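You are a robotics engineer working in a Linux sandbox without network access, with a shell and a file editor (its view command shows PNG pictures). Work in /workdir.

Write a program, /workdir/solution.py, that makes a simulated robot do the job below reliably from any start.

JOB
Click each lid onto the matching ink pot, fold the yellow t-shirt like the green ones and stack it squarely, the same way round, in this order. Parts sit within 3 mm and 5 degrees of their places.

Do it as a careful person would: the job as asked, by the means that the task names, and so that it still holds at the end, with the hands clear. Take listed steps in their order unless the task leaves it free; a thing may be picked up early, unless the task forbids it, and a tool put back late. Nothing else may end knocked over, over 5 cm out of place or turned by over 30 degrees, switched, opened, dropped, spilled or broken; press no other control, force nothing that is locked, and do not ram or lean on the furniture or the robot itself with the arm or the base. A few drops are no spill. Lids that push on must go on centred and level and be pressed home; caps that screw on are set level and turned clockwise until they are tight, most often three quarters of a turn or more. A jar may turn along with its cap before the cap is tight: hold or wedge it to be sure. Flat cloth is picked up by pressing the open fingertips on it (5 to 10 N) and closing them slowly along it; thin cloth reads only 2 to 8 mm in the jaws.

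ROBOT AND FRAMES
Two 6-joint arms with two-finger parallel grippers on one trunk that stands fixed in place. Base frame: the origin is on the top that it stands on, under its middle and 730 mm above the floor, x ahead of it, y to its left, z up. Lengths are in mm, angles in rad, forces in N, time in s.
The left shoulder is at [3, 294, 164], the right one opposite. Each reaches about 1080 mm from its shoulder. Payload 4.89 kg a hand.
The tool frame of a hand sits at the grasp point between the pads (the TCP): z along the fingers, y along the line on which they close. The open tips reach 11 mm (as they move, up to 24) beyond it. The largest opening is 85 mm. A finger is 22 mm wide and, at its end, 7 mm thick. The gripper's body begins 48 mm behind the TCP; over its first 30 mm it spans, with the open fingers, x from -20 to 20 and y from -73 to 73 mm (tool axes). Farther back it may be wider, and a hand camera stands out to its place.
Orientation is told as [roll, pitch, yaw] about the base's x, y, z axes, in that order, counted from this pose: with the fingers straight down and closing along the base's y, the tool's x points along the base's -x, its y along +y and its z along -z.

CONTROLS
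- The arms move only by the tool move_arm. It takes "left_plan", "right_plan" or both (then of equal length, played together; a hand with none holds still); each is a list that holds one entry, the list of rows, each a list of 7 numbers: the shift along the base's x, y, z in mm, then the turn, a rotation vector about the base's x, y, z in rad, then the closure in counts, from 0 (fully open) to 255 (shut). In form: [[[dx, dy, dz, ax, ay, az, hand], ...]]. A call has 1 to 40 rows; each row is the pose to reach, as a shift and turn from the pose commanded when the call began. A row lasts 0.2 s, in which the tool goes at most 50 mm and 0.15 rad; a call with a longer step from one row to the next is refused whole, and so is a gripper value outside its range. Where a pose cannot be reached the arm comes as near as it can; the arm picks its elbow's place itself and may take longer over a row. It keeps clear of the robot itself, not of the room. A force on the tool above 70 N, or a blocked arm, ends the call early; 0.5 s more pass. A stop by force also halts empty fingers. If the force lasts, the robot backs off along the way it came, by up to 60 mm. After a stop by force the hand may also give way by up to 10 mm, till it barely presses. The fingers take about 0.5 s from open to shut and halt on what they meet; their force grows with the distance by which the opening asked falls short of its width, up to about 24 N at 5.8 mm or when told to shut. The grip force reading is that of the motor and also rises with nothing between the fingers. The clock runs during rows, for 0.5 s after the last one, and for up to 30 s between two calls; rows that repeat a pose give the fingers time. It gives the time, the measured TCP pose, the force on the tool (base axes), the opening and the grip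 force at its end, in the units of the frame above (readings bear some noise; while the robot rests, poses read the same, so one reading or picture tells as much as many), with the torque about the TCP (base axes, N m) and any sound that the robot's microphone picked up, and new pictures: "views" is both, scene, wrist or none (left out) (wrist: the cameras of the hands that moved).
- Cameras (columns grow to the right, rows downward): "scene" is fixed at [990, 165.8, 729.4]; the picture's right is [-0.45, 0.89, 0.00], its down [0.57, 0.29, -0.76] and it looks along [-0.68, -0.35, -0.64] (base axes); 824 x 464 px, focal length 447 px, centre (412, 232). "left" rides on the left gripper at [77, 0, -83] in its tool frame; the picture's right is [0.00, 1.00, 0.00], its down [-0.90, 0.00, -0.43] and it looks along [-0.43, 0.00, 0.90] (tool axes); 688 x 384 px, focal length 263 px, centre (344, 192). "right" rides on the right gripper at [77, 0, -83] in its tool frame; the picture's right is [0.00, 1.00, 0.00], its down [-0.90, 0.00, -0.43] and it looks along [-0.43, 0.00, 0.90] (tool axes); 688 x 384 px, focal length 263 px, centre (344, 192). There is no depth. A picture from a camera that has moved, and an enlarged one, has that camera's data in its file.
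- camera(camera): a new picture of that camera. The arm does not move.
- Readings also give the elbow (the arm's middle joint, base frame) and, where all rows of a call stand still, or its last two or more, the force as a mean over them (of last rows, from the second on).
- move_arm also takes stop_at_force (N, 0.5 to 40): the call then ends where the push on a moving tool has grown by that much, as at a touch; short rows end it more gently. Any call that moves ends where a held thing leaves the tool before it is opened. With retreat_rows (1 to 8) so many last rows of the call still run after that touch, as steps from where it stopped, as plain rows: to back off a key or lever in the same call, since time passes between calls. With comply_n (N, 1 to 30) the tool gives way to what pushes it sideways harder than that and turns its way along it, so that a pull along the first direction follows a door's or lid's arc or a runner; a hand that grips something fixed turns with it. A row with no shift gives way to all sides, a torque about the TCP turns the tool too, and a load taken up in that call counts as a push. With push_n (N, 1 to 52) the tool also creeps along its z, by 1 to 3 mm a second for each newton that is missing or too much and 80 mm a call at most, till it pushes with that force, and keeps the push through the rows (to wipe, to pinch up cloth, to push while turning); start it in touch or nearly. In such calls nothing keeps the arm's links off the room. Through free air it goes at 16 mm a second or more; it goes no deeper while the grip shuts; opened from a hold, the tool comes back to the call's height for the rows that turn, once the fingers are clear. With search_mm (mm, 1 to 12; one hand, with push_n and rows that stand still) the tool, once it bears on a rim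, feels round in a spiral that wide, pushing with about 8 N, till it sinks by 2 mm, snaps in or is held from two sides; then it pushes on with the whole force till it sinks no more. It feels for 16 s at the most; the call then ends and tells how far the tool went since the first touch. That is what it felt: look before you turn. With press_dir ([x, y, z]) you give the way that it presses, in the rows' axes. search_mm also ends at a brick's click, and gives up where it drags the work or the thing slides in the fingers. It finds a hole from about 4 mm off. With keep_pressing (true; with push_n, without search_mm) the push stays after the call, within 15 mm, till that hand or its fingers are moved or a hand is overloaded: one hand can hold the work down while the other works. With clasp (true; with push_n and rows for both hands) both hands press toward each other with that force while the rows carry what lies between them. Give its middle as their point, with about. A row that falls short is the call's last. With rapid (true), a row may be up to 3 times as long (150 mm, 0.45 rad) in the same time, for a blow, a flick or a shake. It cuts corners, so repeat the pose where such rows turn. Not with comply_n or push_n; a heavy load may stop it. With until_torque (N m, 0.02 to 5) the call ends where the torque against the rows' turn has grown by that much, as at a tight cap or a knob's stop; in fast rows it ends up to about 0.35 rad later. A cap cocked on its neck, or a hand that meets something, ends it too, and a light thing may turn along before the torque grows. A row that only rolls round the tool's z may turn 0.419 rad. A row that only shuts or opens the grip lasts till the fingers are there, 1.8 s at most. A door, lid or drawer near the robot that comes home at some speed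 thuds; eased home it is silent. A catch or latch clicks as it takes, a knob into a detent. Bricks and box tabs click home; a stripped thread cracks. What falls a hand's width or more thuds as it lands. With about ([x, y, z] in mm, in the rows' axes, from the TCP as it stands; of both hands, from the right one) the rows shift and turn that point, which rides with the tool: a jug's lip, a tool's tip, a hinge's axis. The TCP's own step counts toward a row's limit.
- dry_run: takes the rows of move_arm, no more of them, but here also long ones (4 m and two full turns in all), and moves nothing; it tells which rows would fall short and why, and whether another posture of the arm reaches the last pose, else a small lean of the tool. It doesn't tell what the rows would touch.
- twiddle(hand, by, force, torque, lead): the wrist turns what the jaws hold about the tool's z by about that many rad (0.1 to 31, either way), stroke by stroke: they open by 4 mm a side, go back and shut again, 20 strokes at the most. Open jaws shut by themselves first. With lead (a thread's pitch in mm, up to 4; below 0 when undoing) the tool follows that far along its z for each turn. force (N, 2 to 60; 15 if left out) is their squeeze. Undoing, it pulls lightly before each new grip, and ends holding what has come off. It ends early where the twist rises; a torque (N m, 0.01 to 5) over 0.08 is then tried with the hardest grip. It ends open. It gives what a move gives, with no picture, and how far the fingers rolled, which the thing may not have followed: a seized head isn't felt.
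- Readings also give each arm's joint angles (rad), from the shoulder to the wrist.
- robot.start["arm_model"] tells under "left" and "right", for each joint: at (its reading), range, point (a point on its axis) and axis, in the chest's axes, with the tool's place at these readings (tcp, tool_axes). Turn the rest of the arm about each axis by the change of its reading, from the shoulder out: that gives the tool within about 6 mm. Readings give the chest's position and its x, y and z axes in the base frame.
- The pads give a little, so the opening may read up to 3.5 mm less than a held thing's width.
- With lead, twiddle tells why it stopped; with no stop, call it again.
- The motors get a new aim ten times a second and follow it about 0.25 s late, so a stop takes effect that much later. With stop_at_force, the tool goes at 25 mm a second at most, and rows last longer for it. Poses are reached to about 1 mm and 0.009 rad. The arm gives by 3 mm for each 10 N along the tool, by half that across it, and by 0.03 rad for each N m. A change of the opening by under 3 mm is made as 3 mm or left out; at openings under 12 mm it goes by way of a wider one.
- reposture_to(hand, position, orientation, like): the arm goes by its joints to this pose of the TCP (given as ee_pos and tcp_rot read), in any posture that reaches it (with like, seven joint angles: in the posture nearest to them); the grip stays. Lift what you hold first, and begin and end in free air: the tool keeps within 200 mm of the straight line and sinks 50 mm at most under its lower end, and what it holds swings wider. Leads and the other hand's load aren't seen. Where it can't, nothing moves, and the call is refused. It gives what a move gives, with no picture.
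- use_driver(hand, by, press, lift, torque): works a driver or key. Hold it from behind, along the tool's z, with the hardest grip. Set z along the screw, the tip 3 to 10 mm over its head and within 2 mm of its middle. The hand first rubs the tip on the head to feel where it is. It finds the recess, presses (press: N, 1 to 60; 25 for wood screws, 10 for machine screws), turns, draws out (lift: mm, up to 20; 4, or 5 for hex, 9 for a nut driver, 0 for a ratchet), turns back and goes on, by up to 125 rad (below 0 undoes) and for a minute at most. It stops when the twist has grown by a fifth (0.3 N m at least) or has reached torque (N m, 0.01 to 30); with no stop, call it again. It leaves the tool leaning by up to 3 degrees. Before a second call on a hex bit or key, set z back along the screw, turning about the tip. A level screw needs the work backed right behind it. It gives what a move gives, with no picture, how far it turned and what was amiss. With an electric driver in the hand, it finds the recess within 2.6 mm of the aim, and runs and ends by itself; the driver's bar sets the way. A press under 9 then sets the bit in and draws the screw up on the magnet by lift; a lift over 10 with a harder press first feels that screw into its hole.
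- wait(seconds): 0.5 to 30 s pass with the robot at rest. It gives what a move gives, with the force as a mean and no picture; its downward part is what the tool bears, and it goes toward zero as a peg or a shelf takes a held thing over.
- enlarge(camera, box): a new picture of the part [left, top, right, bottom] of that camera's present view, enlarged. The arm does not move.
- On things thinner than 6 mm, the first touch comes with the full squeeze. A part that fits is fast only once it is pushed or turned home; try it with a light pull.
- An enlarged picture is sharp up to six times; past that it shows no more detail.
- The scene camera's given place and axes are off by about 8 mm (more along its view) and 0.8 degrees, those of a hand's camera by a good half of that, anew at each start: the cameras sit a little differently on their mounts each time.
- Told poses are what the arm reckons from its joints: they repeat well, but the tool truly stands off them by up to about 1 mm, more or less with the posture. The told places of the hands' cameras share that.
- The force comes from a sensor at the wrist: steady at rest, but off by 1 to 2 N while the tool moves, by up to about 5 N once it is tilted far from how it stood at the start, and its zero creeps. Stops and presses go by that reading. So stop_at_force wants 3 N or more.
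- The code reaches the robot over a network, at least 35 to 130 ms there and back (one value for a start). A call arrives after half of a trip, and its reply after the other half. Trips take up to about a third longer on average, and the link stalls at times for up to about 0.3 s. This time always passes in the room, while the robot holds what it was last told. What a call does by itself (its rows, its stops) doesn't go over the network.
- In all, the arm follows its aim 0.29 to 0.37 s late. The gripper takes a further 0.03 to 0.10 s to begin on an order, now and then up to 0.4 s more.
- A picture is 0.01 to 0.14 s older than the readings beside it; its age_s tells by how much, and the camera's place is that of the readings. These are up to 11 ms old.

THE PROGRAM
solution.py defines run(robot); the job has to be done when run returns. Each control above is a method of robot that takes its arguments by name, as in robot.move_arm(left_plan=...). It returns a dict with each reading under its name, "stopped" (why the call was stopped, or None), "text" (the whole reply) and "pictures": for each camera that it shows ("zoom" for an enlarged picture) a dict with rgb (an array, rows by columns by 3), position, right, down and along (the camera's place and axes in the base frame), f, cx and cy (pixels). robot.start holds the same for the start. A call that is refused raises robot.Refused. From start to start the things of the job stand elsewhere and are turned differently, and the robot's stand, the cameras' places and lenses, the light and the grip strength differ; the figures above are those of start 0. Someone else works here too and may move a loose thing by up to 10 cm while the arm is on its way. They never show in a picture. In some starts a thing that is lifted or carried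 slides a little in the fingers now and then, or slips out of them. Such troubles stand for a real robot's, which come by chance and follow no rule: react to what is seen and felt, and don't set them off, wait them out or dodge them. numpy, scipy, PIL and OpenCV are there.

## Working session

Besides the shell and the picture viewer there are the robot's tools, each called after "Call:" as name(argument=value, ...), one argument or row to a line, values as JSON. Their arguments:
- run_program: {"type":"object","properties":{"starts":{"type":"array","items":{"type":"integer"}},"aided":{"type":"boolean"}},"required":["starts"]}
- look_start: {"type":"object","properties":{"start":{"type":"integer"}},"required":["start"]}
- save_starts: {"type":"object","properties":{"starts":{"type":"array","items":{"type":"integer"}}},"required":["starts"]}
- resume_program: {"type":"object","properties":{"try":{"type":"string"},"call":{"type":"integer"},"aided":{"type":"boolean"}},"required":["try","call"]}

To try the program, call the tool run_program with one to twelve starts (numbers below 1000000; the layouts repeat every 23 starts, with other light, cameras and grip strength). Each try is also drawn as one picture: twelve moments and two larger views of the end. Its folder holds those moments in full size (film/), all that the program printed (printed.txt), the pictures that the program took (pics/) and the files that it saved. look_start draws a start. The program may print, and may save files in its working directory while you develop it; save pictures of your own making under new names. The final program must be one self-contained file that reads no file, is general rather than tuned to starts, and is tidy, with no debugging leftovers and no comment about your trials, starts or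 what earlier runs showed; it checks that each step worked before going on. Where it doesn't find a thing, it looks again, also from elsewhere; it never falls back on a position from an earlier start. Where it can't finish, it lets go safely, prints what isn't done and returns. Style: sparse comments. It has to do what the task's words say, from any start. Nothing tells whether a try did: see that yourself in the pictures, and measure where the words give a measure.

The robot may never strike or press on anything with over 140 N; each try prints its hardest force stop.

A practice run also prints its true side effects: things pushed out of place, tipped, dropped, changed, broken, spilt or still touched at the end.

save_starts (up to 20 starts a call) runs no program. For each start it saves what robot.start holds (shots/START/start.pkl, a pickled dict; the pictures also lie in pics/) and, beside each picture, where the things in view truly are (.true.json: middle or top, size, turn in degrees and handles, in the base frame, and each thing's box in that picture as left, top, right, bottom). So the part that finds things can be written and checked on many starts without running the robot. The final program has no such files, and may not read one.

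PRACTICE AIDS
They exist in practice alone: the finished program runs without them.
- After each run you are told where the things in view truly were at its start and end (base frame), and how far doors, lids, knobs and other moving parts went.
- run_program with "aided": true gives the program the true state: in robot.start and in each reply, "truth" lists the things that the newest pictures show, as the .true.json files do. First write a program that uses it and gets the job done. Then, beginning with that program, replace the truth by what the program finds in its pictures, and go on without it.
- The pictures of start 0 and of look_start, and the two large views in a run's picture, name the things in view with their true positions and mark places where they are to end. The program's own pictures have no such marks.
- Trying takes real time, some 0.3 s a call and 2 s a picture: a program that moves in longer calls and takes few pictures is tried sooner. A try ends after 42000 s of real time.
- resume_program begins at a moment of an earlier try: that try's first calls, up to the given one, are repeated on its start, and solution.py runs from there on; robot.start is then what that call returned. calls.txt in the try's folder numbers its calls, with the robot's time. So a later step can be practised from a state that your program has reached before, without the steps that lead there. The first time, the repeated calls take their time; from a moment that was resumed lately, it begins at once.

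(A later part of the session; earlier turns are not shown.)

```bash
cd /workdir && ls && wc -l src/*.py && cat build.sh && cat src/a_geo.py
```

```text
build.sh
lib.py
lsum.py
mont.py
old
pics
runs
shots
solution.py
src
start0
tmp
   469 src/a_geo.py
   194 src/b_ink.py
    30 src/body.py
   357 src/c_lids.py
   105 src/core.py
   300 src/d_see.py
    55 src/dev.py
    17 src/e1.py
    14 src/e2.py
    20 src/e3.py
    23 src/e4.py
    13 src/e5.py
    68 src/e6.py
    21 src/e7.py
   222 src/e_hands.py
   142 src/f_shirt.py
   540 src/g_job.py
    37 src/h_run.py
    53 src/kin.py
    33 src/l1.py
    35 src/l2.py
    25 src/l3.py
     3 src/l4.py
    52 src/l5.py
    17 src/vis.py
    54 src/x1.py
    14 src/x10.py
     4 src/x11.py
     2 src/x12.py
    68 src/x2.py
    96 src/x3.py
    36 src/x4.py
    44 src/x5.py
    16 src/x6.py
    46 src/x7.py
    73 src/x8.py
    21 src/x9.py
    43 src/xdev.py
  3362 total
#!/bin/bash
cd /workdir
cat src/a_geo.py src/b_ink.py src/c_lids.py src/d_see.py src/e_hands.py $(ls src/f_*.py src/g_*.py src/h_*.py 2>/dev/null) > lib.py
cat lib.py src/dev.py "$@" > solution.py
echo "def say(*a): print(*a)" >> lib.py
python -m pyflakes solution.py 2>/dev/null
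python -c "import ast;ast.parse(open('/workdir/solution.py').read())"
import re
from functools import partial

import cv2
import numpy as np
from scipy import ndimage
from scipy.optimize import least_squares, linear_sum_assignment
from scipy.spatial.transform import Rotation
from scipy.stats import theilslopes

HANDS = ("left", "right")
OTHER = {"left": "right", "right": "left"}
Z = np.array([0.0, 0.0, 1.0])
DOWN = np.diag([-1.0, 1.0, -1.0])
CAM_AT = np.array([77.0, 0.0, -83.0])
CAM_TILT = 0.4435


class Unfinished(Exception):
    pass


# ---------------------------------------------------------------- geometry

def norm(v):
    return np.linalg.norm(v, axis=-1)


def dot(a, b):
    return (a * b).sum(-1)


def unit(v):
    v = np.asarray(v, float)
    return v / np.maximum(norm(v), 1e-9)[..., None]


def wrap(a, period=2 * np.pi):
    return (a + period / 2) % period - period / 2


def at(p, z):
    return np.array([p[0], p[1], z], float)


def heading(v):
    return float(np.arctan2(v[1], v[0]))


def level(angle):
    return np.array([np.cos(angle), np.sin(angle), 0.0])


def turn(v):
    return Rotation.from_rotvec(v).as_matrix()


def rotvec(m):
    return Rotation.from_matrix(m).as_rotvec()


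def tool(yaw=0.0, pitch=0.0, roll=0.0):
    return Rotation.from_euler("xyz", [roll, pitch, yaw]).as_matrix() @ DOWN


def lean(r, toward, angle):
    """The tool tipped so that its fingers point more toward a level direction."""
    return turn(unit(np.cross(at(toward, 0), Z)) * angle) @ r


def tip_to(normal):
    """The smallest rotation that takes the vertical to a direction."""
    x, y, z = normal
    return np.array([[1 - x * x / (1 + z), -x * y / (1 + z), x], [-x * y / (1 + z), 1 - y * y / (1 + z), y], [-x, -y, z]])


def counts(width):
    return float(np.clip(255 * (1 - width / 85.0), 0, 255))


def project(pic, points):
    d = np.asarray(points, float) - pic["position"]
    u = np.stack([d @ pic["right"], d @ pic["down"]], -1) / np.maximum(d @ pic["along"], 1e-3)[..., None]
    return pic["f"] * u * (1 + pic["bend"] * np.minimum(dot(u, u), 3))[..., None] + [pic["cx"], pic["cy"]]


def on_plane(pic, pixels, z):
    u = seen = (np.asarray(pixels, float) - [pic["cx"], pic["cy"]]) / pic["f"]
    for _ in range(3):
        u = seen / (1 + pic["bend"] * np.minimum(dot(u, u), 3))[..., None]
    d = pic["along"] + u[..., :1] * pic["right"] + u[..., 1:] * pic["down"]
    return pic["position"] + d * (z - pic["position"][2]) / np.minimum(d[..., 2:], -1e-6)


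def corrected(pic, error):
    """A picture's camera data, put right for how the camera sits on its mount and for its lens."""
    axes = np.stack([pic["right"], pic["down"], pic["along"]], 1)
    right, down, along = (axes @ turn(error[3:6])).T
    return {**pic, "position": pic["position"] + axes @ error[:3], "right": right, "down": down, "along": along,
            "f": pic["f"] * (1 + error[6]), "bend": pic.get("bend", 0.0) + error[7]}


# ---------------------------------------------------------------- the arms' shape

UPPER, FORE, OFFSET, WRIST, FLANGE = 425.0, 392.2, 134.0, 100.0, 242.0
BASES = {"left": np.array([60.0, 420.0, 164.0]), "right": np.array([60.0, -420.0, 164.0])}
SIDE = {"left": -1.0, "right": 1.0}
LIMITS = np.array([[-2.92, -1.6, 0.2, -1.1, 0.3, -2.98], [2.92, 1.9, 2.8, 4.7, 2.85, 2.98]])
# base, shoulder, upper arm, elbow, forearm, three wrist links, knuckles, camera, fingers
RADII = np.array([66.0, 62, 52, 58, 42, 44, 42, 46, 34, 24, 18])
MAST = (np.array([[0, 0, 0], [0, 0, 0], [-60, 0, 75]], float), np.array([[0, 0, 1200], [0, 0, 45], [35, 0, 75]], float),
        np.array([18.0, 42, 32]))
PARKING = (-2.8, -2.1, -1.4, -0.7, 0.0, 0.7)
MAST_ROOM = np.array([15.0, 15, 30, 18, 18, 15, 15, 15, 15, 15])[:, None]


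def joints(hand, p, r):
    """Joint angles for tool poses; NaN where a pose is out of reach."""
    side, z = SIDE[hand], r[..., 2]
    w = p - FLANGE * z - BASES[hand]
    with np.errstate(invalid="ignore"):
        base = wrap(np.arctan2(w[..., 1], w[..., 0]) - side * np.arcsin(OFFSET / norm(w[..., :2])))
        out = np.stack([np.cos(base), np.sin(base), 0 * base], -1)
        across = np.cross(Z, out)
        link = unit(np.cross(z, across))
        u, v = dot(w - WRIST * link, out), w[..., 2] - WRIST * link[..., 2]
        elbow = np.arccos((u * u + v * v - UPPER ** 2 - FORE ** 2) / (2 * UPPER * FORE))
        shoulder = np.arctan2(u, v) - np.arctan2(FORE * np.sin(elbow), UPPER + FORE * np.cos(elbow))
        bend = 1.8 + wrap(shoulder + elbow - np.arctan2(dot(link, out), link[..., 2]) + np.pi / 2 - 1.8)
        swing = np.arccos(np.clip(side * dot(z, across), -1, 1))
    roll = np.arctan2(dot(link, r[..., 1]), -dot(link, r[..., 0]))
    return np.stack([side * base, shoulder, elbow, bend, swing, side * roll], -1)


def limbs(hand, q):
    """For rows of joint angles: the TCP, the tool axes and the arm as capsules (ends, ends, radii)."""
    side = SIDE[hand]
    base, shoulder, elbow, bend, swing, roll = np.atleast_2d(q).T[..., None]
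    out = np.concatenate([np.cos(base), side * np.sin(base), 0 * base], -1)
    n = side * np.cross(Z, out)

    def aim(angle):
        return np.sin(angle) * out + np.cos(angle) * Z

    foot = BASES[hand] + 0 * out
    knee = foot + UPPER * aim(shoulder)
    wrist = knee + FORE * aim(shoulder + elbow)
    link = aim(shoulder + elbow - bend + np.pi / 2)
    z = np.cos(swing) * n + np.sin(swing) * side * np.cross(n, link)
    x = -np.cos(roll) * link - side * np.sin(roll) * np.cross(z, link)
    y = np.cross(z, x)
    centre = wrist + OFFSET * n + WRIST * link
    p = centre + FLANGE * z
    ends = [(foot - 150 * Z, foot + 15 * Z), (foot + 40 * n, foot + 160 * n), (foot + 138 * n, knee + 138 * n),
            (knee + 20 * n, knee + 150 * n), (knee + 7 * n, wrist + 7 * n), (wrist - 10 * n, wrist + 130 * n),
            (wrist + OFFSET * n - 15 * link, centre), (centre - 20 * z, p - 110 * z),
            (p - 35 * y - 70 * z, p + 35 * y - 70 * z), (p - 50 * x - 100 * z, p + 80 * x - 100 * z),
            (p - 50 * z, p + 5 * z)]
    first, second = (np.stack(e, 1) for e in zip(*ends))
    return p, np.stack([x, y, z], -1), (first, second, RADII)


def part(capsules, which):
    return capsules[0][..., which, :], capsules[1][..., which, :], capsules[2][which]


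def gaps(first, second):
    """Distances between the surfaces of every capsule of one set and every capsule of another."""
    a, b = (e[..., :, None, :] for e in first[:2])
    c, d = (e[..., None, :, :] for e in second[:2])
    u, v, w = b - a, d - c, a - c
    uu, vv, uv, uw, vw = dot(u, u), dot(v, v), dot(u, v), dot(u, w), dot(v, w)
    s = np.clip((uv * vw - vv * uw) / (uu * vv - uv ** 2 + 1e-6), 0, 1)
    t = np.clip((uv * s + vw) / vv, 0, 1)
    s = np.clip((uv * t - uw) / uu, 0, 1)
    return norm(w + s[..., None] * u - t[..., None] * v) - first[2][:, None] - second[2]


def lowest(body):
    return np.minimum(body[0], body[1])[:, 3:, 2] - RADII[3:]


def room(hand, q, other=None, floor=None):
    """Spare clearance of each row of joint angles, in mm; below zero the posture is not to be used."""
    q = np.atleast_2d(q)
    body = limbs(hand, q)[2]
    fixed = part(limbs(OTHER[hand], np.zeros(6))[2], [0])
    spare = [300 * np.minimum(q - LIMITS[0], LIMITS[1] - q),
             gaps(part(body, slice(7, None)), part(body, slice(0, 3))) - 50,
             gaps(part(body, [8, 9]), part(body, [4])) - [[42], [15]],
             gaps(part(body, [4, 5, 6]), part(body, [0, 1])) - 42,
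             gaps(part(body, slice(1, None)), MAST) - MAST_ROOM,
             gaps(part(body, slice(1, None)), fixed if other is None else limbs(OTHER[hand], other)[2]) - 24]
    spare.append(lowest(body)[:, :-1] - 8 if floor is None else lowest(body) - floor)
    spare.append(UPPER * np.sin(q[:, 1]) + FORE * np.sin(q[:, 1] + q[:, 2])
                 + WRIST * np.cos(q[:, 1] + q[:, 2] - q[:, 3]) - 60)
    return np.nan_to_num(np.min([s.reshape(len(q), -1).min(1) for s in spare], 0), nan=-999.0)


def parked(angle):
    return np.array([angle, -0.35, 1.2, 0.85, np.pi / 2, 0.0])


def between(first, second, step=45.0, spin=0.14):
    """Poses along the straight way from one pose to another, without the first."""
    (p0, r0), (p1, r1) = first, second
    w = rotvec(r1 @ r0.T)
    n = int(np.ceil(max(norm(p1 - p0) / step, norm(w) / spin, 1)))
    f = np.arange(1, n + 1)[:, None] / n
    return p0 + f * (p1 - p0), turn(f * w) @ r0


def free_way(hand, start, goal, other):
    """Poses that lead from start to goal clear of the robot and above the things on the table, or None."""
    q0, q1 = joints(hand, *start), joints(hand, *goal)
    ends = np.array([q0, q1])
    if np.isnan(q1).any():
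        return None
    if np.isnan(q0).any():
        return between(start, goal)
    floor = min(lowest(limbs(hand, ends)[2]).min() - 25, 130)
    need = min(room(hand, ends, other).min() - 3, 8)

    def clear(q):
        return np.abs(np.diff(q, axis=0)).max() < 0.2 and room(hand, q, other, floor).min() >= need

    def line(a, b):
        return np.linspace(a, b, int(np.abs(b - a).max() / 0.025) + 2)

    ways = [np.vstack([q0, joints(hand, *between(start, goal, 10.0, 0.03))]), line(q0, q1)]
    q = next((w for w in ways if clear(w)), None)
    rng = np.random.default_rng(0)
    for spread in np.linspace(0.1, 0.9, 12):
        if q is not None:
            break
        middle = (q0 + q1) / 2
        via = middle + (parked(0) - middle) * rng.random((150, 1)) * [0, 1, 1, 1, 1, 0] + rng.normal(0, spread, (150, 6))
        via = via[room(hand, via, other, floor) > need]
        via = via[np.argsort(norm(via - q0) + norm(via - q1))][:30]
        leave = [v for v in via if clear(line(q0, v))][:8]
        enter = [v for v in via if clear(line(v, q1))][:8]
        pairs = sorted(((a, b) for a in leave for b in enter),
                       key=lambda ab: norm(ab[0] - q0) + norm(ab[1] - ab[0]) + norm(q1 - ab[1]))
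        q = next((np.vstack([line(q0, a), line(a, b), line(b, q1)]) for a, b in pairs if clear(line(a, b))), None)
    if q is None:
        return None
    p, r, _ = limbs(hand, q)
    rows = [0]
    for i in range(2, len(q)):
        if norm(p[i] - p[rows[-1]]) > 47 or norm(rotvec(r[i] @ r[rows[-1]].T)) > 0.142:
            rows.append(i - 1)
    rows = rows[1:] + [len(q) - 1]
    return p[rows], r[rows]


# ---------------------------------------------------------------- moving and looking

class Arms:
    def __init__(self, robot):
        self.robot, self.last = robot, robot.start
        self.grip = {h: counts(self.width(h)) for h in HANDS}
        self.aim = {h: self.pose(h) for h in HANDS}
        self.mount = {camera: np.zeros(8) for camera in (*HANDS, "scene")}
        self.short, self.refused, self.sounds = False, [], []

    def pos(self, hand):
        return np.array(self.last[hand + "_ee_pos"], float)

    def rot(self, hand):
        return tool(*self.last[hand + "_tcp_rot"][::-1])

    def pose(self, hand):
        return self.pos(hand), self.rot(hand)

    def angles(self, hand):
        return np.delete(self.last[hand + "_joint angles"], 2)

    def width(self, hand):
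        return self.last[hand + "_grip_width"]

    def force(self, hand):
        return np.array(self.last[hand + "_force"], float)

    def heard(self, sound):
        return any(sound in line for line in self.sounds)

    def rows(self, hand, path):
        p0, r0 = self.aim[hand]
        return [[[*map(float, p - p0), *map(float, rotvec(r @ r0.T)), float(g)] for p, r, g in path]]

    def possible(self, paths):
        """Whether the arms can follow some rows from where they stand; a posture that they can't take is noted."""
        text = self.robot.dry_run(**{hand + "_plan": self.rows(hand, path) for hand, path in paths.items()})["text"]
        short = re.findall(r"(left|right) hand would fall short: row (\d+)", text)
        short and say('dry', text[:330])  # dev
        self.refused += [(hand, np.nan_to_num(joints(hand, *paths[hand][int(row) - 1][:2]))) for hand, row in short]
        return not short

    def follow(self, paths, **options):
        """Plays one (position, axes, grip) a row for each hand named; true if all rows were played."""
        n = max(len(path) for path in paths.values())
        for first in range(0, n, 40):
            plans = {}
            for hand, path in paths.items():
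                path = (list(path) + [path[-1]] * (n - len(path)))[first:first + 40]
                plans[hand + "_plan"] = self.rows(hand, path)
                *self.aim[hand], self.grip[hand] = path[-1]
            self.last = self.robot.move_arm(**plans, **options)
            self.short = "out of reach" in self.last["text"]
            self.sounds += [line for line in self.last["text"].splitlines() if line.startswith("heard")]
            ended = self.short or bool(self.last["stopped"])
            for hand in paths:
                if f"{hand} hand out of reach" in self.last["text"]:
                    self.refused.append((hand, np.nan_to_num(joints(hand, *self.aim[hand]))))
                p, r = self.pose(hand)
                force = self.force(hand)
                if ended or "push_n" in options or norm(p - self.aim[hand][0]) > 4 + 0.5 * norm(force):
                    self.aim[hand] = (p - 0.2 * force - 0.15 * (force @ r[:, 2]) * r[:, 2], r)
            if ended:
                return False
        return True

    def route(self, goals, step=45.0, spin=0.14):
        """Rows for straight moves in step; goals maps a hand to a list of (position, axes, grip), None keeping one."""
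        paths = {h: [] for h in goals}
        now = {h: (*self.aim[h], self.grip[h]) for h in goals}
        for k in range(max(len(way) for way in goals.values())):
            legs = {}
            for h, way in goals.items():
                goal = (*way[min(k, len(way) - 1)], None, None)
                legs[h] = [now[h][i] if goal[i] is None else goal[i] for i in range(3)]
            n = max(len(between(now[h][:2], legs[h][:2], step, spin)[0]) for h in goals)
            for h, (p, r, g) in legs.items():
                p0, r0, _ = now[h]
                w = rotvec(r @ r0.T)
                paths[h] += [(p0 + (p - p0) * i / n, turn(w * i / n) @ r0, g) for i in range(1, n + 1)]
                now[h] = (p, r, g)
        return paths

    def go(self, hand, *way, step=45.0, **options):
        return self.follow(self.route({hand: way}, step), **options)

    def travel(self, hand, p, r, grip=None):
        """Goes through free air, parking the other arm where it is in the way."""
        other = OTHER[hand]
        for _ in range(3):
            way = None
            if room(hand, joints(hand, p, r), self.angles(other))[0] > -8:
                way = free_way(hand, self.aim[hand], (p, r), self.angles(other))
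            if way is None:
                self.make_way(hand, joints(hand, p, r)[None])
                way = free_way(hand, self.aim[hand], (p, r), self.angles(other))
            if way is None:
                return False
            if self.follow({hand: [(*pose, self.grip[hand] if grip is None else grip) for pose in zip(*way)]}):
                return True
            if not self.short:
                return False
            self.go(hand, (self.pos(hand) + 50 * Z,))
        return False

    def travel_both(self, goals):
        """Brings the hands to their (position, axes, grip), at once where their ways stay apart."""
        if len(goals) == 2:
            ways = {h: free_way(h, self.aim[h], goal[:2], None) for h, goal in goals.items()}
            if all(way is not None for way in ways.values()):
                n = max(len(way[0]) for way in ways.values())
                q = {h: joints(h, *way)[np.minimum(np.arange(n), len(way[0]) - 1)] for h, way in ways.items()}
                apart = gaps(limbs("left", q["left"])[2], limbs("right", q["right"])[2]).min((1, 2))
                if apart.min() > min(60, apart[0] - 5, apart[-1] - 5) and self.follow(
                        {h: [(*pose, self.grip[h] if goals[h][2] is None else goals[h][2]) for pose in zip(*way)]
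                         for h, way in ways.items()}):
                    return True
        order = sorted(goals, key=lambda h: -room(h, joints(h, *goals[h][:2]), self.angles(OTHER[h]))[0])
        for hand in order * 2:
            if norm(self.aim[hand][0] - goals[hand][0]) > 3 or norm(rotvec(self.aim[hand][1] @ goals[hand][1].T)) > 0.03 or goals[hand][2] not in (None, self.grip[hand]):
                if not self.travel(hand, *goals[hand]):
                    return False
        return True

    def make_way(self, hand, q):
        """Parks the other arm where it leaves most room for these postures."""
        other = OTHER[hand]
        now = self.angles(other)

        def merit(angle):
            return min(room(hand, q, parked(angle)).min(), 40) - 3 * abs(angle - now[0])

        for angle in sorted(PARKING, key=merit, reverse=True)[:3]:
            p, r, _ = limbs(other, parked(angle))
            way = free_way(other, self.aim[other], (p[0], r[0]), self.angles(hand))
            if way is not None:
                return self.follow({other: [(*pose, self.grip[other]) for pose in zip(*way)]})
        return False

    def rate(self, hand, p, r, targets=None):
        """Costs of choices, each a row of poses, with the other arm where it stands or parked.

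        With targets, the hand's camera has to see the first of them from the first pose, and should see the rest."""
        q = joints(hand, p, np.broadcast_to(r, p.shape + (3,)))
        costs = np.full((1 + len(PARKING), len(q)), np.inf)
        fit = room(hand, q.reshape(-1, 6)).reshape(len(q), -1).min(1) > -6
        if not fit.any():
            return costs[0], costs[0]
        q = q[fit]
        if targets is not None:
            tcp, axes, body = limbs(hand, q[:, 0])
            ends = np.atleast_2d(targets) + 40 * Z
            sight = (*np.broadcast_arrays((tcp + axes @ CAM_AT)[:, None], ends), np.full(len(ends), 25.0))
            own = np.minimum(gaps(sight, part(body, slice(0, 6))).min(2), gaps(sight, MAST).min(2))
        for k, other in enumerate([self.angles(OTHER[hand])] + [parked(a) for a in PARKING]):
            spare = room(hand, q.reshape(-1, 6), other).reshape(len(q), -1).min(1)
            cost = 0.4 * (k > 0)
            if targets is not None:
                clear = np.minimum(own, gaps(sight, limbs(OTHER[hand], other)[2]).min(2))
                spare = np.minimum(spare, clear[:, 0])
                cost = cost + 12 * np.clip(-clear / 25, 0, 1).mean(1)
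            costs[k, fit] = np.where(spare > -6, (np.maximum(20 - spare, 0) / 12) ** 2, np.inf) + cost
        costs[:, fit] += 0.06 * np.abs(q[:, 0] - self.angles(hand)).sum(1)
        for angles in (angles for which, angles in self.refused if which == hand):
            costs[:, fit] += 5 * np.exp(-(norm(q - angles).min(1) / 0.25) ** 2)
        return costs.min(0), costs.argmin(0)

    def enter(self, hand, p, r, parking, grip=None):
        """Goes to a pose that rate() has approved, the other arm parked as it asked."""
        goals = {hand: (p, r, grip)}
        if parking:
            spot, axes, _ = limbs(OTHER[hand], parked(PARKING[parking - 1]))
            goals = {OTHER[hand]: (spot[0], axes[0], None), **goals}
        return self.travel_both(goals)

    def view(self, target, distance, hands=HANDS, slant=0.0, side=0.0, spin=None, radius=0.0):
        """Aims a hand's camera at a target, if it can from straight above or at a slant; gives the hand or None.

        With a radius, so much around the target is kept clear of the arms and of the opened fingers."""
        tips = [tip_to(Z * np.cos(slant) + level(side) * np.sin(slant))]
        tips += [tip_to(Z * np.cos(a) + level(b) * np.sin(a)) for a in (0.25, 0.5, 0.75) for b in np.arange(8) * np.pi / 4]
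        yaws = np.arange(12) * np.pi / 6
        r = np.array([tip @ tool(yaw, CAM_TILT - 0.15 * (radius > 0)) for tip in tips for yaw in yaws])
        back = np.repeat([tip[:, 2] for tip in tips], len(yaws), 0)
        p = target + distance * back - r @ CAM_AT
        wish = 4 * norm(back - back[0]) + (0 if spin is None else 0.7 * np.tile(np.abs(wrap(yaws - spin)), len(tips)))
        targets = [target] + [target + radius * level(a) for a in yaws if radius]
        choices = []
        for rank, hand in enumerate(hands):
            cost, parking = self.rate(hand, p[:, None], r[:, None], targets)
            cost = cost + wish + 0.5 * rank
            choices += [(cost[i], hand, i, parking[i]) for i in np.argsort(cost)[:3] if np.isfinite(cost[i])]
        for _, hand, i, parking in sorted(choices):
            if self.enter(hand, p[i], r[i], parking, 0.0 if radius else None):
                return hand
        return None

    def picture(self, camera, box=None):
        if box is None:
            pic = self.robot.camera(camera=camera)["pictures"][camera]
        else:
            pic = self.robot.enlarge(camera=camera, box=[int(v) for v in box])["pictures"]["zoom"]
        return corrected(pic, self.mount[camera])

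    def close_up(self, hand, target, half):
        """An enlarged picture of what lies within some mm of a point."""
        p, r = self.pose(hand)
        lens = {"position": p + r @ CAM_AT, "right": r[:, 1], "along": r @ [-np.sin(CAM_TILT), 0, np.cos(CAM_TILT)],
                "down": r @ [-np.cos(CAM_TILT), 0, -np.sin(CAM_TILT)], "f": 263.0, "cx": 344.0, "cy": 192.0}
        lens = corrected(lens, self.mount[hand])
        size = np.clip(263 * half / max((target - lens["position"]) @ lens["along"], 50), 32, 192) * np.array([688 / 384, 1])
        middle = np.clip(project(lens, target), size, [688, 384] - size)
        return self.picture(hand, np.round([*(middle - size), *(middle + size)]))
```

```bash
cd /workdir && cat src/d_see.py
```

```text
# ---------------------------------------------------------------- seeing cloth

CELL = 2.0


def read(grid, image, points):
    """The values, at some points, of a map that lies on a level grid."""
    cells = np.moveaxis((np.asarray(points)[..., :2] - grid[0, 0, :2]) / CELL, -1, 0)
    return ndimage.map_coordinates(image, cells.reshape(2, -1), order=1, mode="nearest").reshape(cells.shape[1:])


class Patch:
    """A region of the table, as a mask over a level grid."""

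    def __init__(self, mask, grid, rgb, seen):
        self.mask, self.grid, self.rgb = mask, grid, rgb
        self.cut = CELL * (ndimage.binary_dilation(mask) & ~mask & ~ndimage.binary_erosion(seen)).sum()
        self.points = grid[mask]
        self.area = len(self.points) * CELL ** 2
        self.middle = self.points.mean(0)
        cells = max(cv2.findContours(mask.astype(np.uint8), cv2.RETR_EXTERNAL, cv2.CHAIN_APPROX_NONE)[0], key=len)[:, 0]
        self.outline = grid[cells[:, 1], cells[:, 0]]
        self.depths = CELL * (ndimage.distance_transform_edt(mask) - ndimage.distance_transform_edt(~mask))

    def depth(self, points):
        """How far points lie inside the outline."""
        return read(self.grid, self.depths, points)

    def tips(self, radius=36.0):
        """The corners and lobes of the outline, as (tip, outward direction, how far it stands out)."""
        near = norm(self.outline[:, None] - self.points[None, ::3]) < radius
        inward = (near @ self.points[::3]) / near.sum(1)[:, None] - self.outline
        sharp = ndimage.gaussian_filter1d(0.5 - near.sum(1) * 3 * CELL ** 2 / (np.pi * radius ** 2), 2, mode="wrap")
        peaks = np.flatnonzero((sharp == ndimage.maximum_filter1d(sharp, 25, mode="wrap")) & (sharp > 0.09))
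        return [(self.outline[k], -unit(inward[k]), sharp[k]) for k in peaks]


def blob(mask, seed, size=3):
    """The part of a mask that hangs together with a cell, without threads and holes."""
    labels = ndimage.label(cv2.morphologyEx(mask.astype(np.uint8), cv2.MORPH_OPEN, np.ones((size, size))))[0]
    return ndimage.binary_fill_holes((labels == labels[seed]) & (labels > 0))


def from_above(pic, middle, half, z):
    """A picture laid on a level grid: the grid, its colours, their logarithms, and where it is seen."""
    grid = plan_grid(middle, (half, half), CELL, z)
    pixels = project(pic, grid)
    rgb = sample(pic["rgb"], pixels)
    logs = np.moveaxis(np.log(cv2.GaussianBlur(rgb.astype(np.float32), None, 0.7) + 8), -1, 0)
    seen = inside(pic, pixels, 1)
    if "robot" in pic:
        seen &= sample(pic["robot"], pixels) == 0
    return grid, rgb, logs, seen


def find_shirt(pic, middle, half=480, z=5.0, folded=False):
    """The yellow shirt in a picture, or None; when it is folded, its print may reach its edge."""
    grid, rgb, (r, g, b), seen = from_above(pic, middle, half, z)
    glare = np.minimum(0.56 + (rgb @ [0, 1, -0.78] - 116) / 70, 0.9)
    yellow = np.where(rgb[..., 0] > 246, glare, g - b - 1.2 * np.abs(r - g - 0.15)) * seen
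    broad = cv2.GaussianBlur(np.clip(yellow, 0.25, 1), None, 9)
    seed = np.unravel_index(broad.argmax(), broad.shape)
    if broad[seed] < 0.5:
        return None
    mask = yellow > 0.66 * np.median(yellow[broad > 0.85 * broad[seed]])
    mask = blob(cv2.morphologyEx(mask.astype(np.uint8), cv2.MORPH_CLOSE, np.ones((3, 3))), seed)
    if folded:
        mask = blob(cv2.morphologyEx(mask.astype(np.uint8), cv2.MORPH_CLOSE, cv2.getStructuringElement(cv2.MORPH_ELLIPSE, (41, 41))), seed)
    return Patch(mask, grid, rgb, seen) if mask.sum() * CELL ** 2 > 12000 else None


def rectangle(points):
    """The smallest rectangle round some points: its middle, the direction of its long side, its length and width."""
    middle, size, angle = cv2.minAreaRect(points[:, :2].astype(np.float32))
    return at(middle, 0), np.radians(angle + 90 * (size[1] > size[0])), max(size), min(size)


def find_mat(pic, middle=(480, -230), half=560):
    """The green cutting mat in a picture, or None."""
    grid, rgb, (r, g, b), seen = from_above(pic, middle, half, 0.0)
    green = cv2.medianBlur(np.minimum(g - r, 3 * (g - b) + 0.3).astype(np.float32), 5) * seen
    broad = cv2.GaussianBlur(np.clip(green, 0, 1), None, 25)
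    seed = np.unravel_index(broad.argmax(), broad.shape)
    mask = blob(green > 0.55 * broad[seed], seed, 7)
    return Patch(mask, grid, rgb, seen) if broad[seed] > 0.2 and mask.sum() * CELL ** 2 > 90000 else None


def find_edges(pic, axes, near):
    """The far edges of the mat, which is about so far ahead along some axes, and of the table: their axes and distances."""
    best = (-1.0,)
    for skew in np.arange(-0.05, 0.051, 0.005):
        lie = Lie(axes.spot(0, near), axes.angle + skew)
        across, ahead = np.meshgrid(np.arange(-250, 251, 4.0), np.arange(-45, 126, 1.0))
        pixels = project(pic, lie.spot(across, ahead))
        seen = inside(pic, pixels, 2) & (sample(pic["robot"], pixels) == 0)
        change = ndimage.gaussian_filter(np.log(sample(pic["rgb"], pixels) + 8.0), (1.5, 3, 0), (1, 0, 0))
        mat, step = ((np.minimum(x, 0.05) * seen).sum(1) / np.maximum(seen.sum(1), 30)
                     for x in (np.maximum(change[..., 0] - change[..., 1], 0), norm(change)))
        k = mat[:90].argmax()
        j = k + 11 + step[k + 11:k + 75].argmax()
        best = max(best, (mat[k] + step[j], lie.angle, near + ahead[k, 0], near + ahead[j, 0]))
    return best[1:]


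def best_match(read, depth, step, middle, reach, angles):
    """Where a shape, given as the depth inside it on a grid, fits a map best: how well, and the axes at the grid's middle."""
    inner, outer = (depth > 0) & (depth < 28), (depth < 0) & (depth > -28)
    weights = (inner / inner.sum() - outer / outer.sum()).astype(np.float32)
    (rows, columns), more = np.array(depth.shape) // 2, int(reach / step)
    down, across = step * np.mgrid[-rows - more:rows + more + 1, -columns - more:columns + more + 1]
    found = []
    for angle in angles:
        grid = Lie(middle, angle).spot(across, down)
        match = cv2.matchTemplate(read(grid).astype(np.float32), weights, cv2.TM_CCORR)
        row, column = np.unravel_index(match.argmax(), match.shape)
        found.append((match.max(), Lie(grid[row + rows, column + columns], angle)))
    return max(found, key=lambda fit: fit[0])


def outside(across, down, width, length):
    """How far points lie outside an oblong about the origin."""
    u, v = np.abs(across) - width / 2, np.abs(down) - length / 2
    return np.hypot(np.maximum(u, 0), np.maximum(v, 0)) + np.minimum(np.maximum(u, v), 0)


class Pile:
    """The folded shirts, with axes from their middle toward their fold."""
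    width, length, top = 186.0, 224.0, 42.0

    def __init__(self, lie):
        self.lie = lie

    def distance(self, points):
        return outside(*self.lie.local(points), self.width, self.length)


def find_pile(pic, middle):
    """The pile of pale green shirts in a picture: how well it shows, from 0 to 1, and its axes."""
    grid, rgb, (r, g, b), seen = from_above(pic, middle, 400, Pile.top)
    colours = np.dstack([cv2.medianBlur(g - r, 3), cv2.medianBlur(r - b, 3)])
    own, lie = np.array([0.16, 0.0]), Lie(middle, 0.0)
    for leeway, step, reach, turns in (((0.13, 0.19), 6, 260, np.arange(30) * np.pi / 30), ((0.11, 0.11), 3, 60, np.arange(-8, 9) * 0.05),
                                       ((0.11, 0.11), 1, 6, np.arange(-5, 6) * 0.008)):
        like = np.where(seen, np.clip(2 - 1.5 * (np.abs(colours - own) / leeway).max(-1), 0, 1), 0.5)
        down, across = np.mgrid[-132:133:step, -120:121:step]
        fit, lie = best_match(partial(read, grid, like), -outside(across, down - 7, 181, 206), step, lie.neck, reach, lie.angle + turns)
        on = Pile(lie).distance(grid) < -20
        own = np.median(colours[on], 0)
        if ((colours[on][:, 0] > own[0] + 0.08) * lie.local(grid[on])[1]).sum() < 0:
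            lie = Lie(lie.spot(0, 14), lie.angle + np.pi)
    return fit, lie


def extent(values, where, at_about):
    """The least and the greatest of the values that lie nearest to some line."""
    off = np.abs(where - at_about)
    near = values[off < off.min() + 3]
    return near.min(), near.max()


def centred(cells, lie, rows):
    """Axes turned and shifted onto the middle line of some rows of cells, and the width of these."""
    across, down = lie.local(cells)
    sides = np.array([extent(across, down, row) for row in rows])
    slope, offset, *_ = theilslopes(sides.mean(1), rows, method="joint")
    return Lie(lie.spot(offset, 0.0), lie.angle + np.arctan(slope)), np.median(np.diff(sides)) + CELL


def box_of(patch, lie):
    """The axes, from the middle of its upper end, the length and the width of an oblong that lies roughly along some axes."""
    cells = patch.points * [1, 1, 0]
    for _ in range(2):
        down = lie.local(cells)[1]
        lie, width = centred(cells, lie, np.linspace(down.min() + 45, down.max() - 35, 12))
    across, down = lie.local(patch.outline * [1, 1, 0])
    upper = down[np.abs(across) < 60].min() - CELL / 2
    lower = np.median(down[(np.abs(across) < 70) & (down > down.max() - 40)]) + CELL / 2
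    return Lie(lie.spot(0, upper), lie.angle), lower - upper, width


def corners_of(patch, lie):
    """Across and down along some axes, the two lower corners of an oblong."""
    across, down = lie.local(patch.points * [1, 1, 0])
    corners = {}
    for s in (1, -1):
        side, end = np.percentile(s * across, 99), down.max()
        for _ in range(2):
            end = np.median([extent(down, s * across, side - u)[1] for u in (10, 16, 22)])
            side = np.median([extent(s * across, down, end - u)[1] for u in (15, 25, 35)])
        corners[s] = (s * (side + CELL / 2), end + CELL / 2)
    return corners


SHAPE = np.array([(44, -8), (130, 32), (228, 115), (180, 185), (158, 172), (160, 435)], float)
CUFF, HEM = SHAPE[2], SHAPE[5]
NECK = np.array([(0, 13), (24, 10), (48, -8), (62, 3), (130, 36)], float)


class Lie:
    """A shirt's own axes: across from its middle line, and down from its neck toward its hem."""

    def __init__(self, neck, angle):
        self.neck, self.angle, self.down, self.left = at(neck, 0), angle, level(angle), level(angle + np.pi / 2)

    def spot(self, across, down):
        return self.neck + np.multiply.outer(across, self.left) + np.multiply.outer(down, self.down)

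    def local(self, points):
        return (points - self.neck) @ self.left, (points - self.neck) @ self.down


def neck_of(cells, lie):
    """Where the line of neck and shoulders fits the upper edge of some cells, across and down, and how much of it is missing."""
    across, down = lie.local(cells)
    columns = np.arange(-170, 171, 4.0)
    edge = np.array([extent(down, across, u)[0] for u in columns])
    fits = []
    for middle in range(-50, 51, 2):
        near = np.abs(columns - middle) < 116
        rest = edge[near] - np.interp(np.abs(columns[near] - middle), *NECK.T)
        rest -= np.clip(np.polyfit(columns[near], rest, 1)[0], -0.1, 0.1) * (columns[near] - middle)
        top = np.median(rest)
        fits.append((np.abs(rest - top).mean(), middle, top, np.percentile(rest - top, 95)))
    return min(fits)[1:]


def collar_of(shirt, lie):
    """Where the bowed seam of the collar's front has its middle, near the start of some axes; None if it does not show."""
    light = np.log(shirt.rgb[..., 1] + 8.0)
    seam = np.sqrt(np.clip(ndimage.grey_closing(light, 4) - light, 0, 0.15)) * (shirt.depths > 5)
    middles = lie.spot(*np.mgrid[-70:71:2.0, -20:51:2.0].reshape(2, -1))
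    bow = np.array([level(lie.angle + a) for a in np.linspace(-1.15, 1.15, 40)])
    match = (read(shirt.grid, seam, middles[:, None] + 54 * bow) - read(shirt.grid, seam, middles[:, None] + 61 * bow)).mean(1)
    say('collar', match.max())  # dev
    return middles[match.argmax()] if match.max() > 0.11 else None


def marks_of(shirt, lie):
    """On each side, the outermost points of a shirt's upper part and of its lower end."""
    edge = shirt.outline * [1, 1, 0]
    across, down = lie.local(edge)
    return ({s: edge[np.argmax(s * across - 0.25 * down - 999 * (down > 250))] for s in (1, -1)},
            {s: edge[np.argmax(s * across + down - 999 * (s * across > HEM[0] + 30))] for s in (1, -1)})


class Body:
    """The lower end of the shirt, found as a U in its outline, and the marks that can be told from it."""

    def __init__(self, shirt):
        across, up = np.meshgrid(np.arange(-196, 197, 4.0), np.arange(-36, 181, 4.0))
        depth = np.minimum(HEM[0] - 3 - np.abs(across), up)
        inner, outer = (depth > 2) & (depth < 30), depth < -6
        template = (inner / inner.sum() - outer / outer.sum()).astype(np.float32)
        x, y = np.meshgrid(np.arange(-360, 361, 4.0), np.arange(-360, 361, 4.0))
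        self.fit = -1.0
        for angle in np.arange(90) * np.pi / 45:
            grid = Lie(shirt.middle, angle).spot(x, -y)
            match = cv2.matchTemplate((shirt.depth(grid) > 0).astype(np.float32), template, cv2.TM_CCORR)
            row, column = np.unravel_index(match.argmax(), match.shape)
            if match[row, column] > self.fit:
                self.fit, lie = match[row, column], Lie(grid[row + 9, column + 49] - HEM[1] * level(angle), angle)
        cells = shirt.points * [1, 1, 0]
        self.short = self.rough = np.inf
        if self.fit > 0.8:
            lie = centred(cells, lie, np.linspace(235, 385, 10))[0]
            across, down = lie.local(cells)
            lie = Lie(lie.spot(0, np.median([extent(down, across, u)[1] for u in range(-125, 126, 50)]) - HEM[1]), lie.angle)
            middle, self.short, self.rough = neck_of(cells, lie)
            if self.flat(6):
                neck = lie.spot(middle, self.short)
                lie = Lie(neck, heading(lie.spot(0, HEM[1]) - neck))
        self.cuff, self.hem = marks_of(shirt, lie)
        self.lie, self.shirt, self.span = lie, shirt, (self.cuff[1] - self.cuff[-1]) @ lie.left
        r, g, b = np.log(shirt.rgb[shirt.depths > 8] + 8.0).T
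        self.print = CELL ** 2 * ((g - r > np.median(g - r) + 0.07) & (r < np.median(r) - 0.2)).sum()

    def flat(self, lenience):
        return self.short < 21 + 3 * lenience and self.rough < 9 + lenience


FINGER = np.array([(215, 228), (254, 228), (254, 275), (225, 358), (180, 384), (0, 384), (0, 365), (40, 332), (125, 315), (170, 270)])


def robot_pixels(arms, camera, pic):
    """The pixels of a camera's whole picture that show the robot."""
    mask = np.zeros(pic["rgb"].shape[:2], np.uint8)
    if camera in HANDS:
        cv2.fillPoly(mask, [FINGER.astype(np.int32), ([688, 0] + [-1, 1] * FINGER).astype(np.int32)], 1)
    bodies = [part(limbs(h, arms.angles(h))[2], slice(0, 7 if h == camera else None)) for h in HANDS]
    for first, second, radii in [(a[0], b[0], r) for a, b, r in bodies] + [MAST]:
        for a, b, radius in zip(first, second, radii):
            for centre in np.linspace(a, b, int(norm(b - a) / 15) + 2):
                ray = unit(centre - pic["position"])
                u = unit(np.cross(ray, pic["right"] + 0.3 * pic["down"]))
                rim = centre + 1.1 * radius * np.array([np.cos(t) * u + np.sin(t) * np.cross(ray, u) for t in np.arange(10) * np.pi / 5])
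                if ((rim - pic["position"]) @ pic["along"]).min() > 15:
                    cv2.fillConvexPoly(mask, project(pic, rim).astype(np.int32), 1)
    return mask
```

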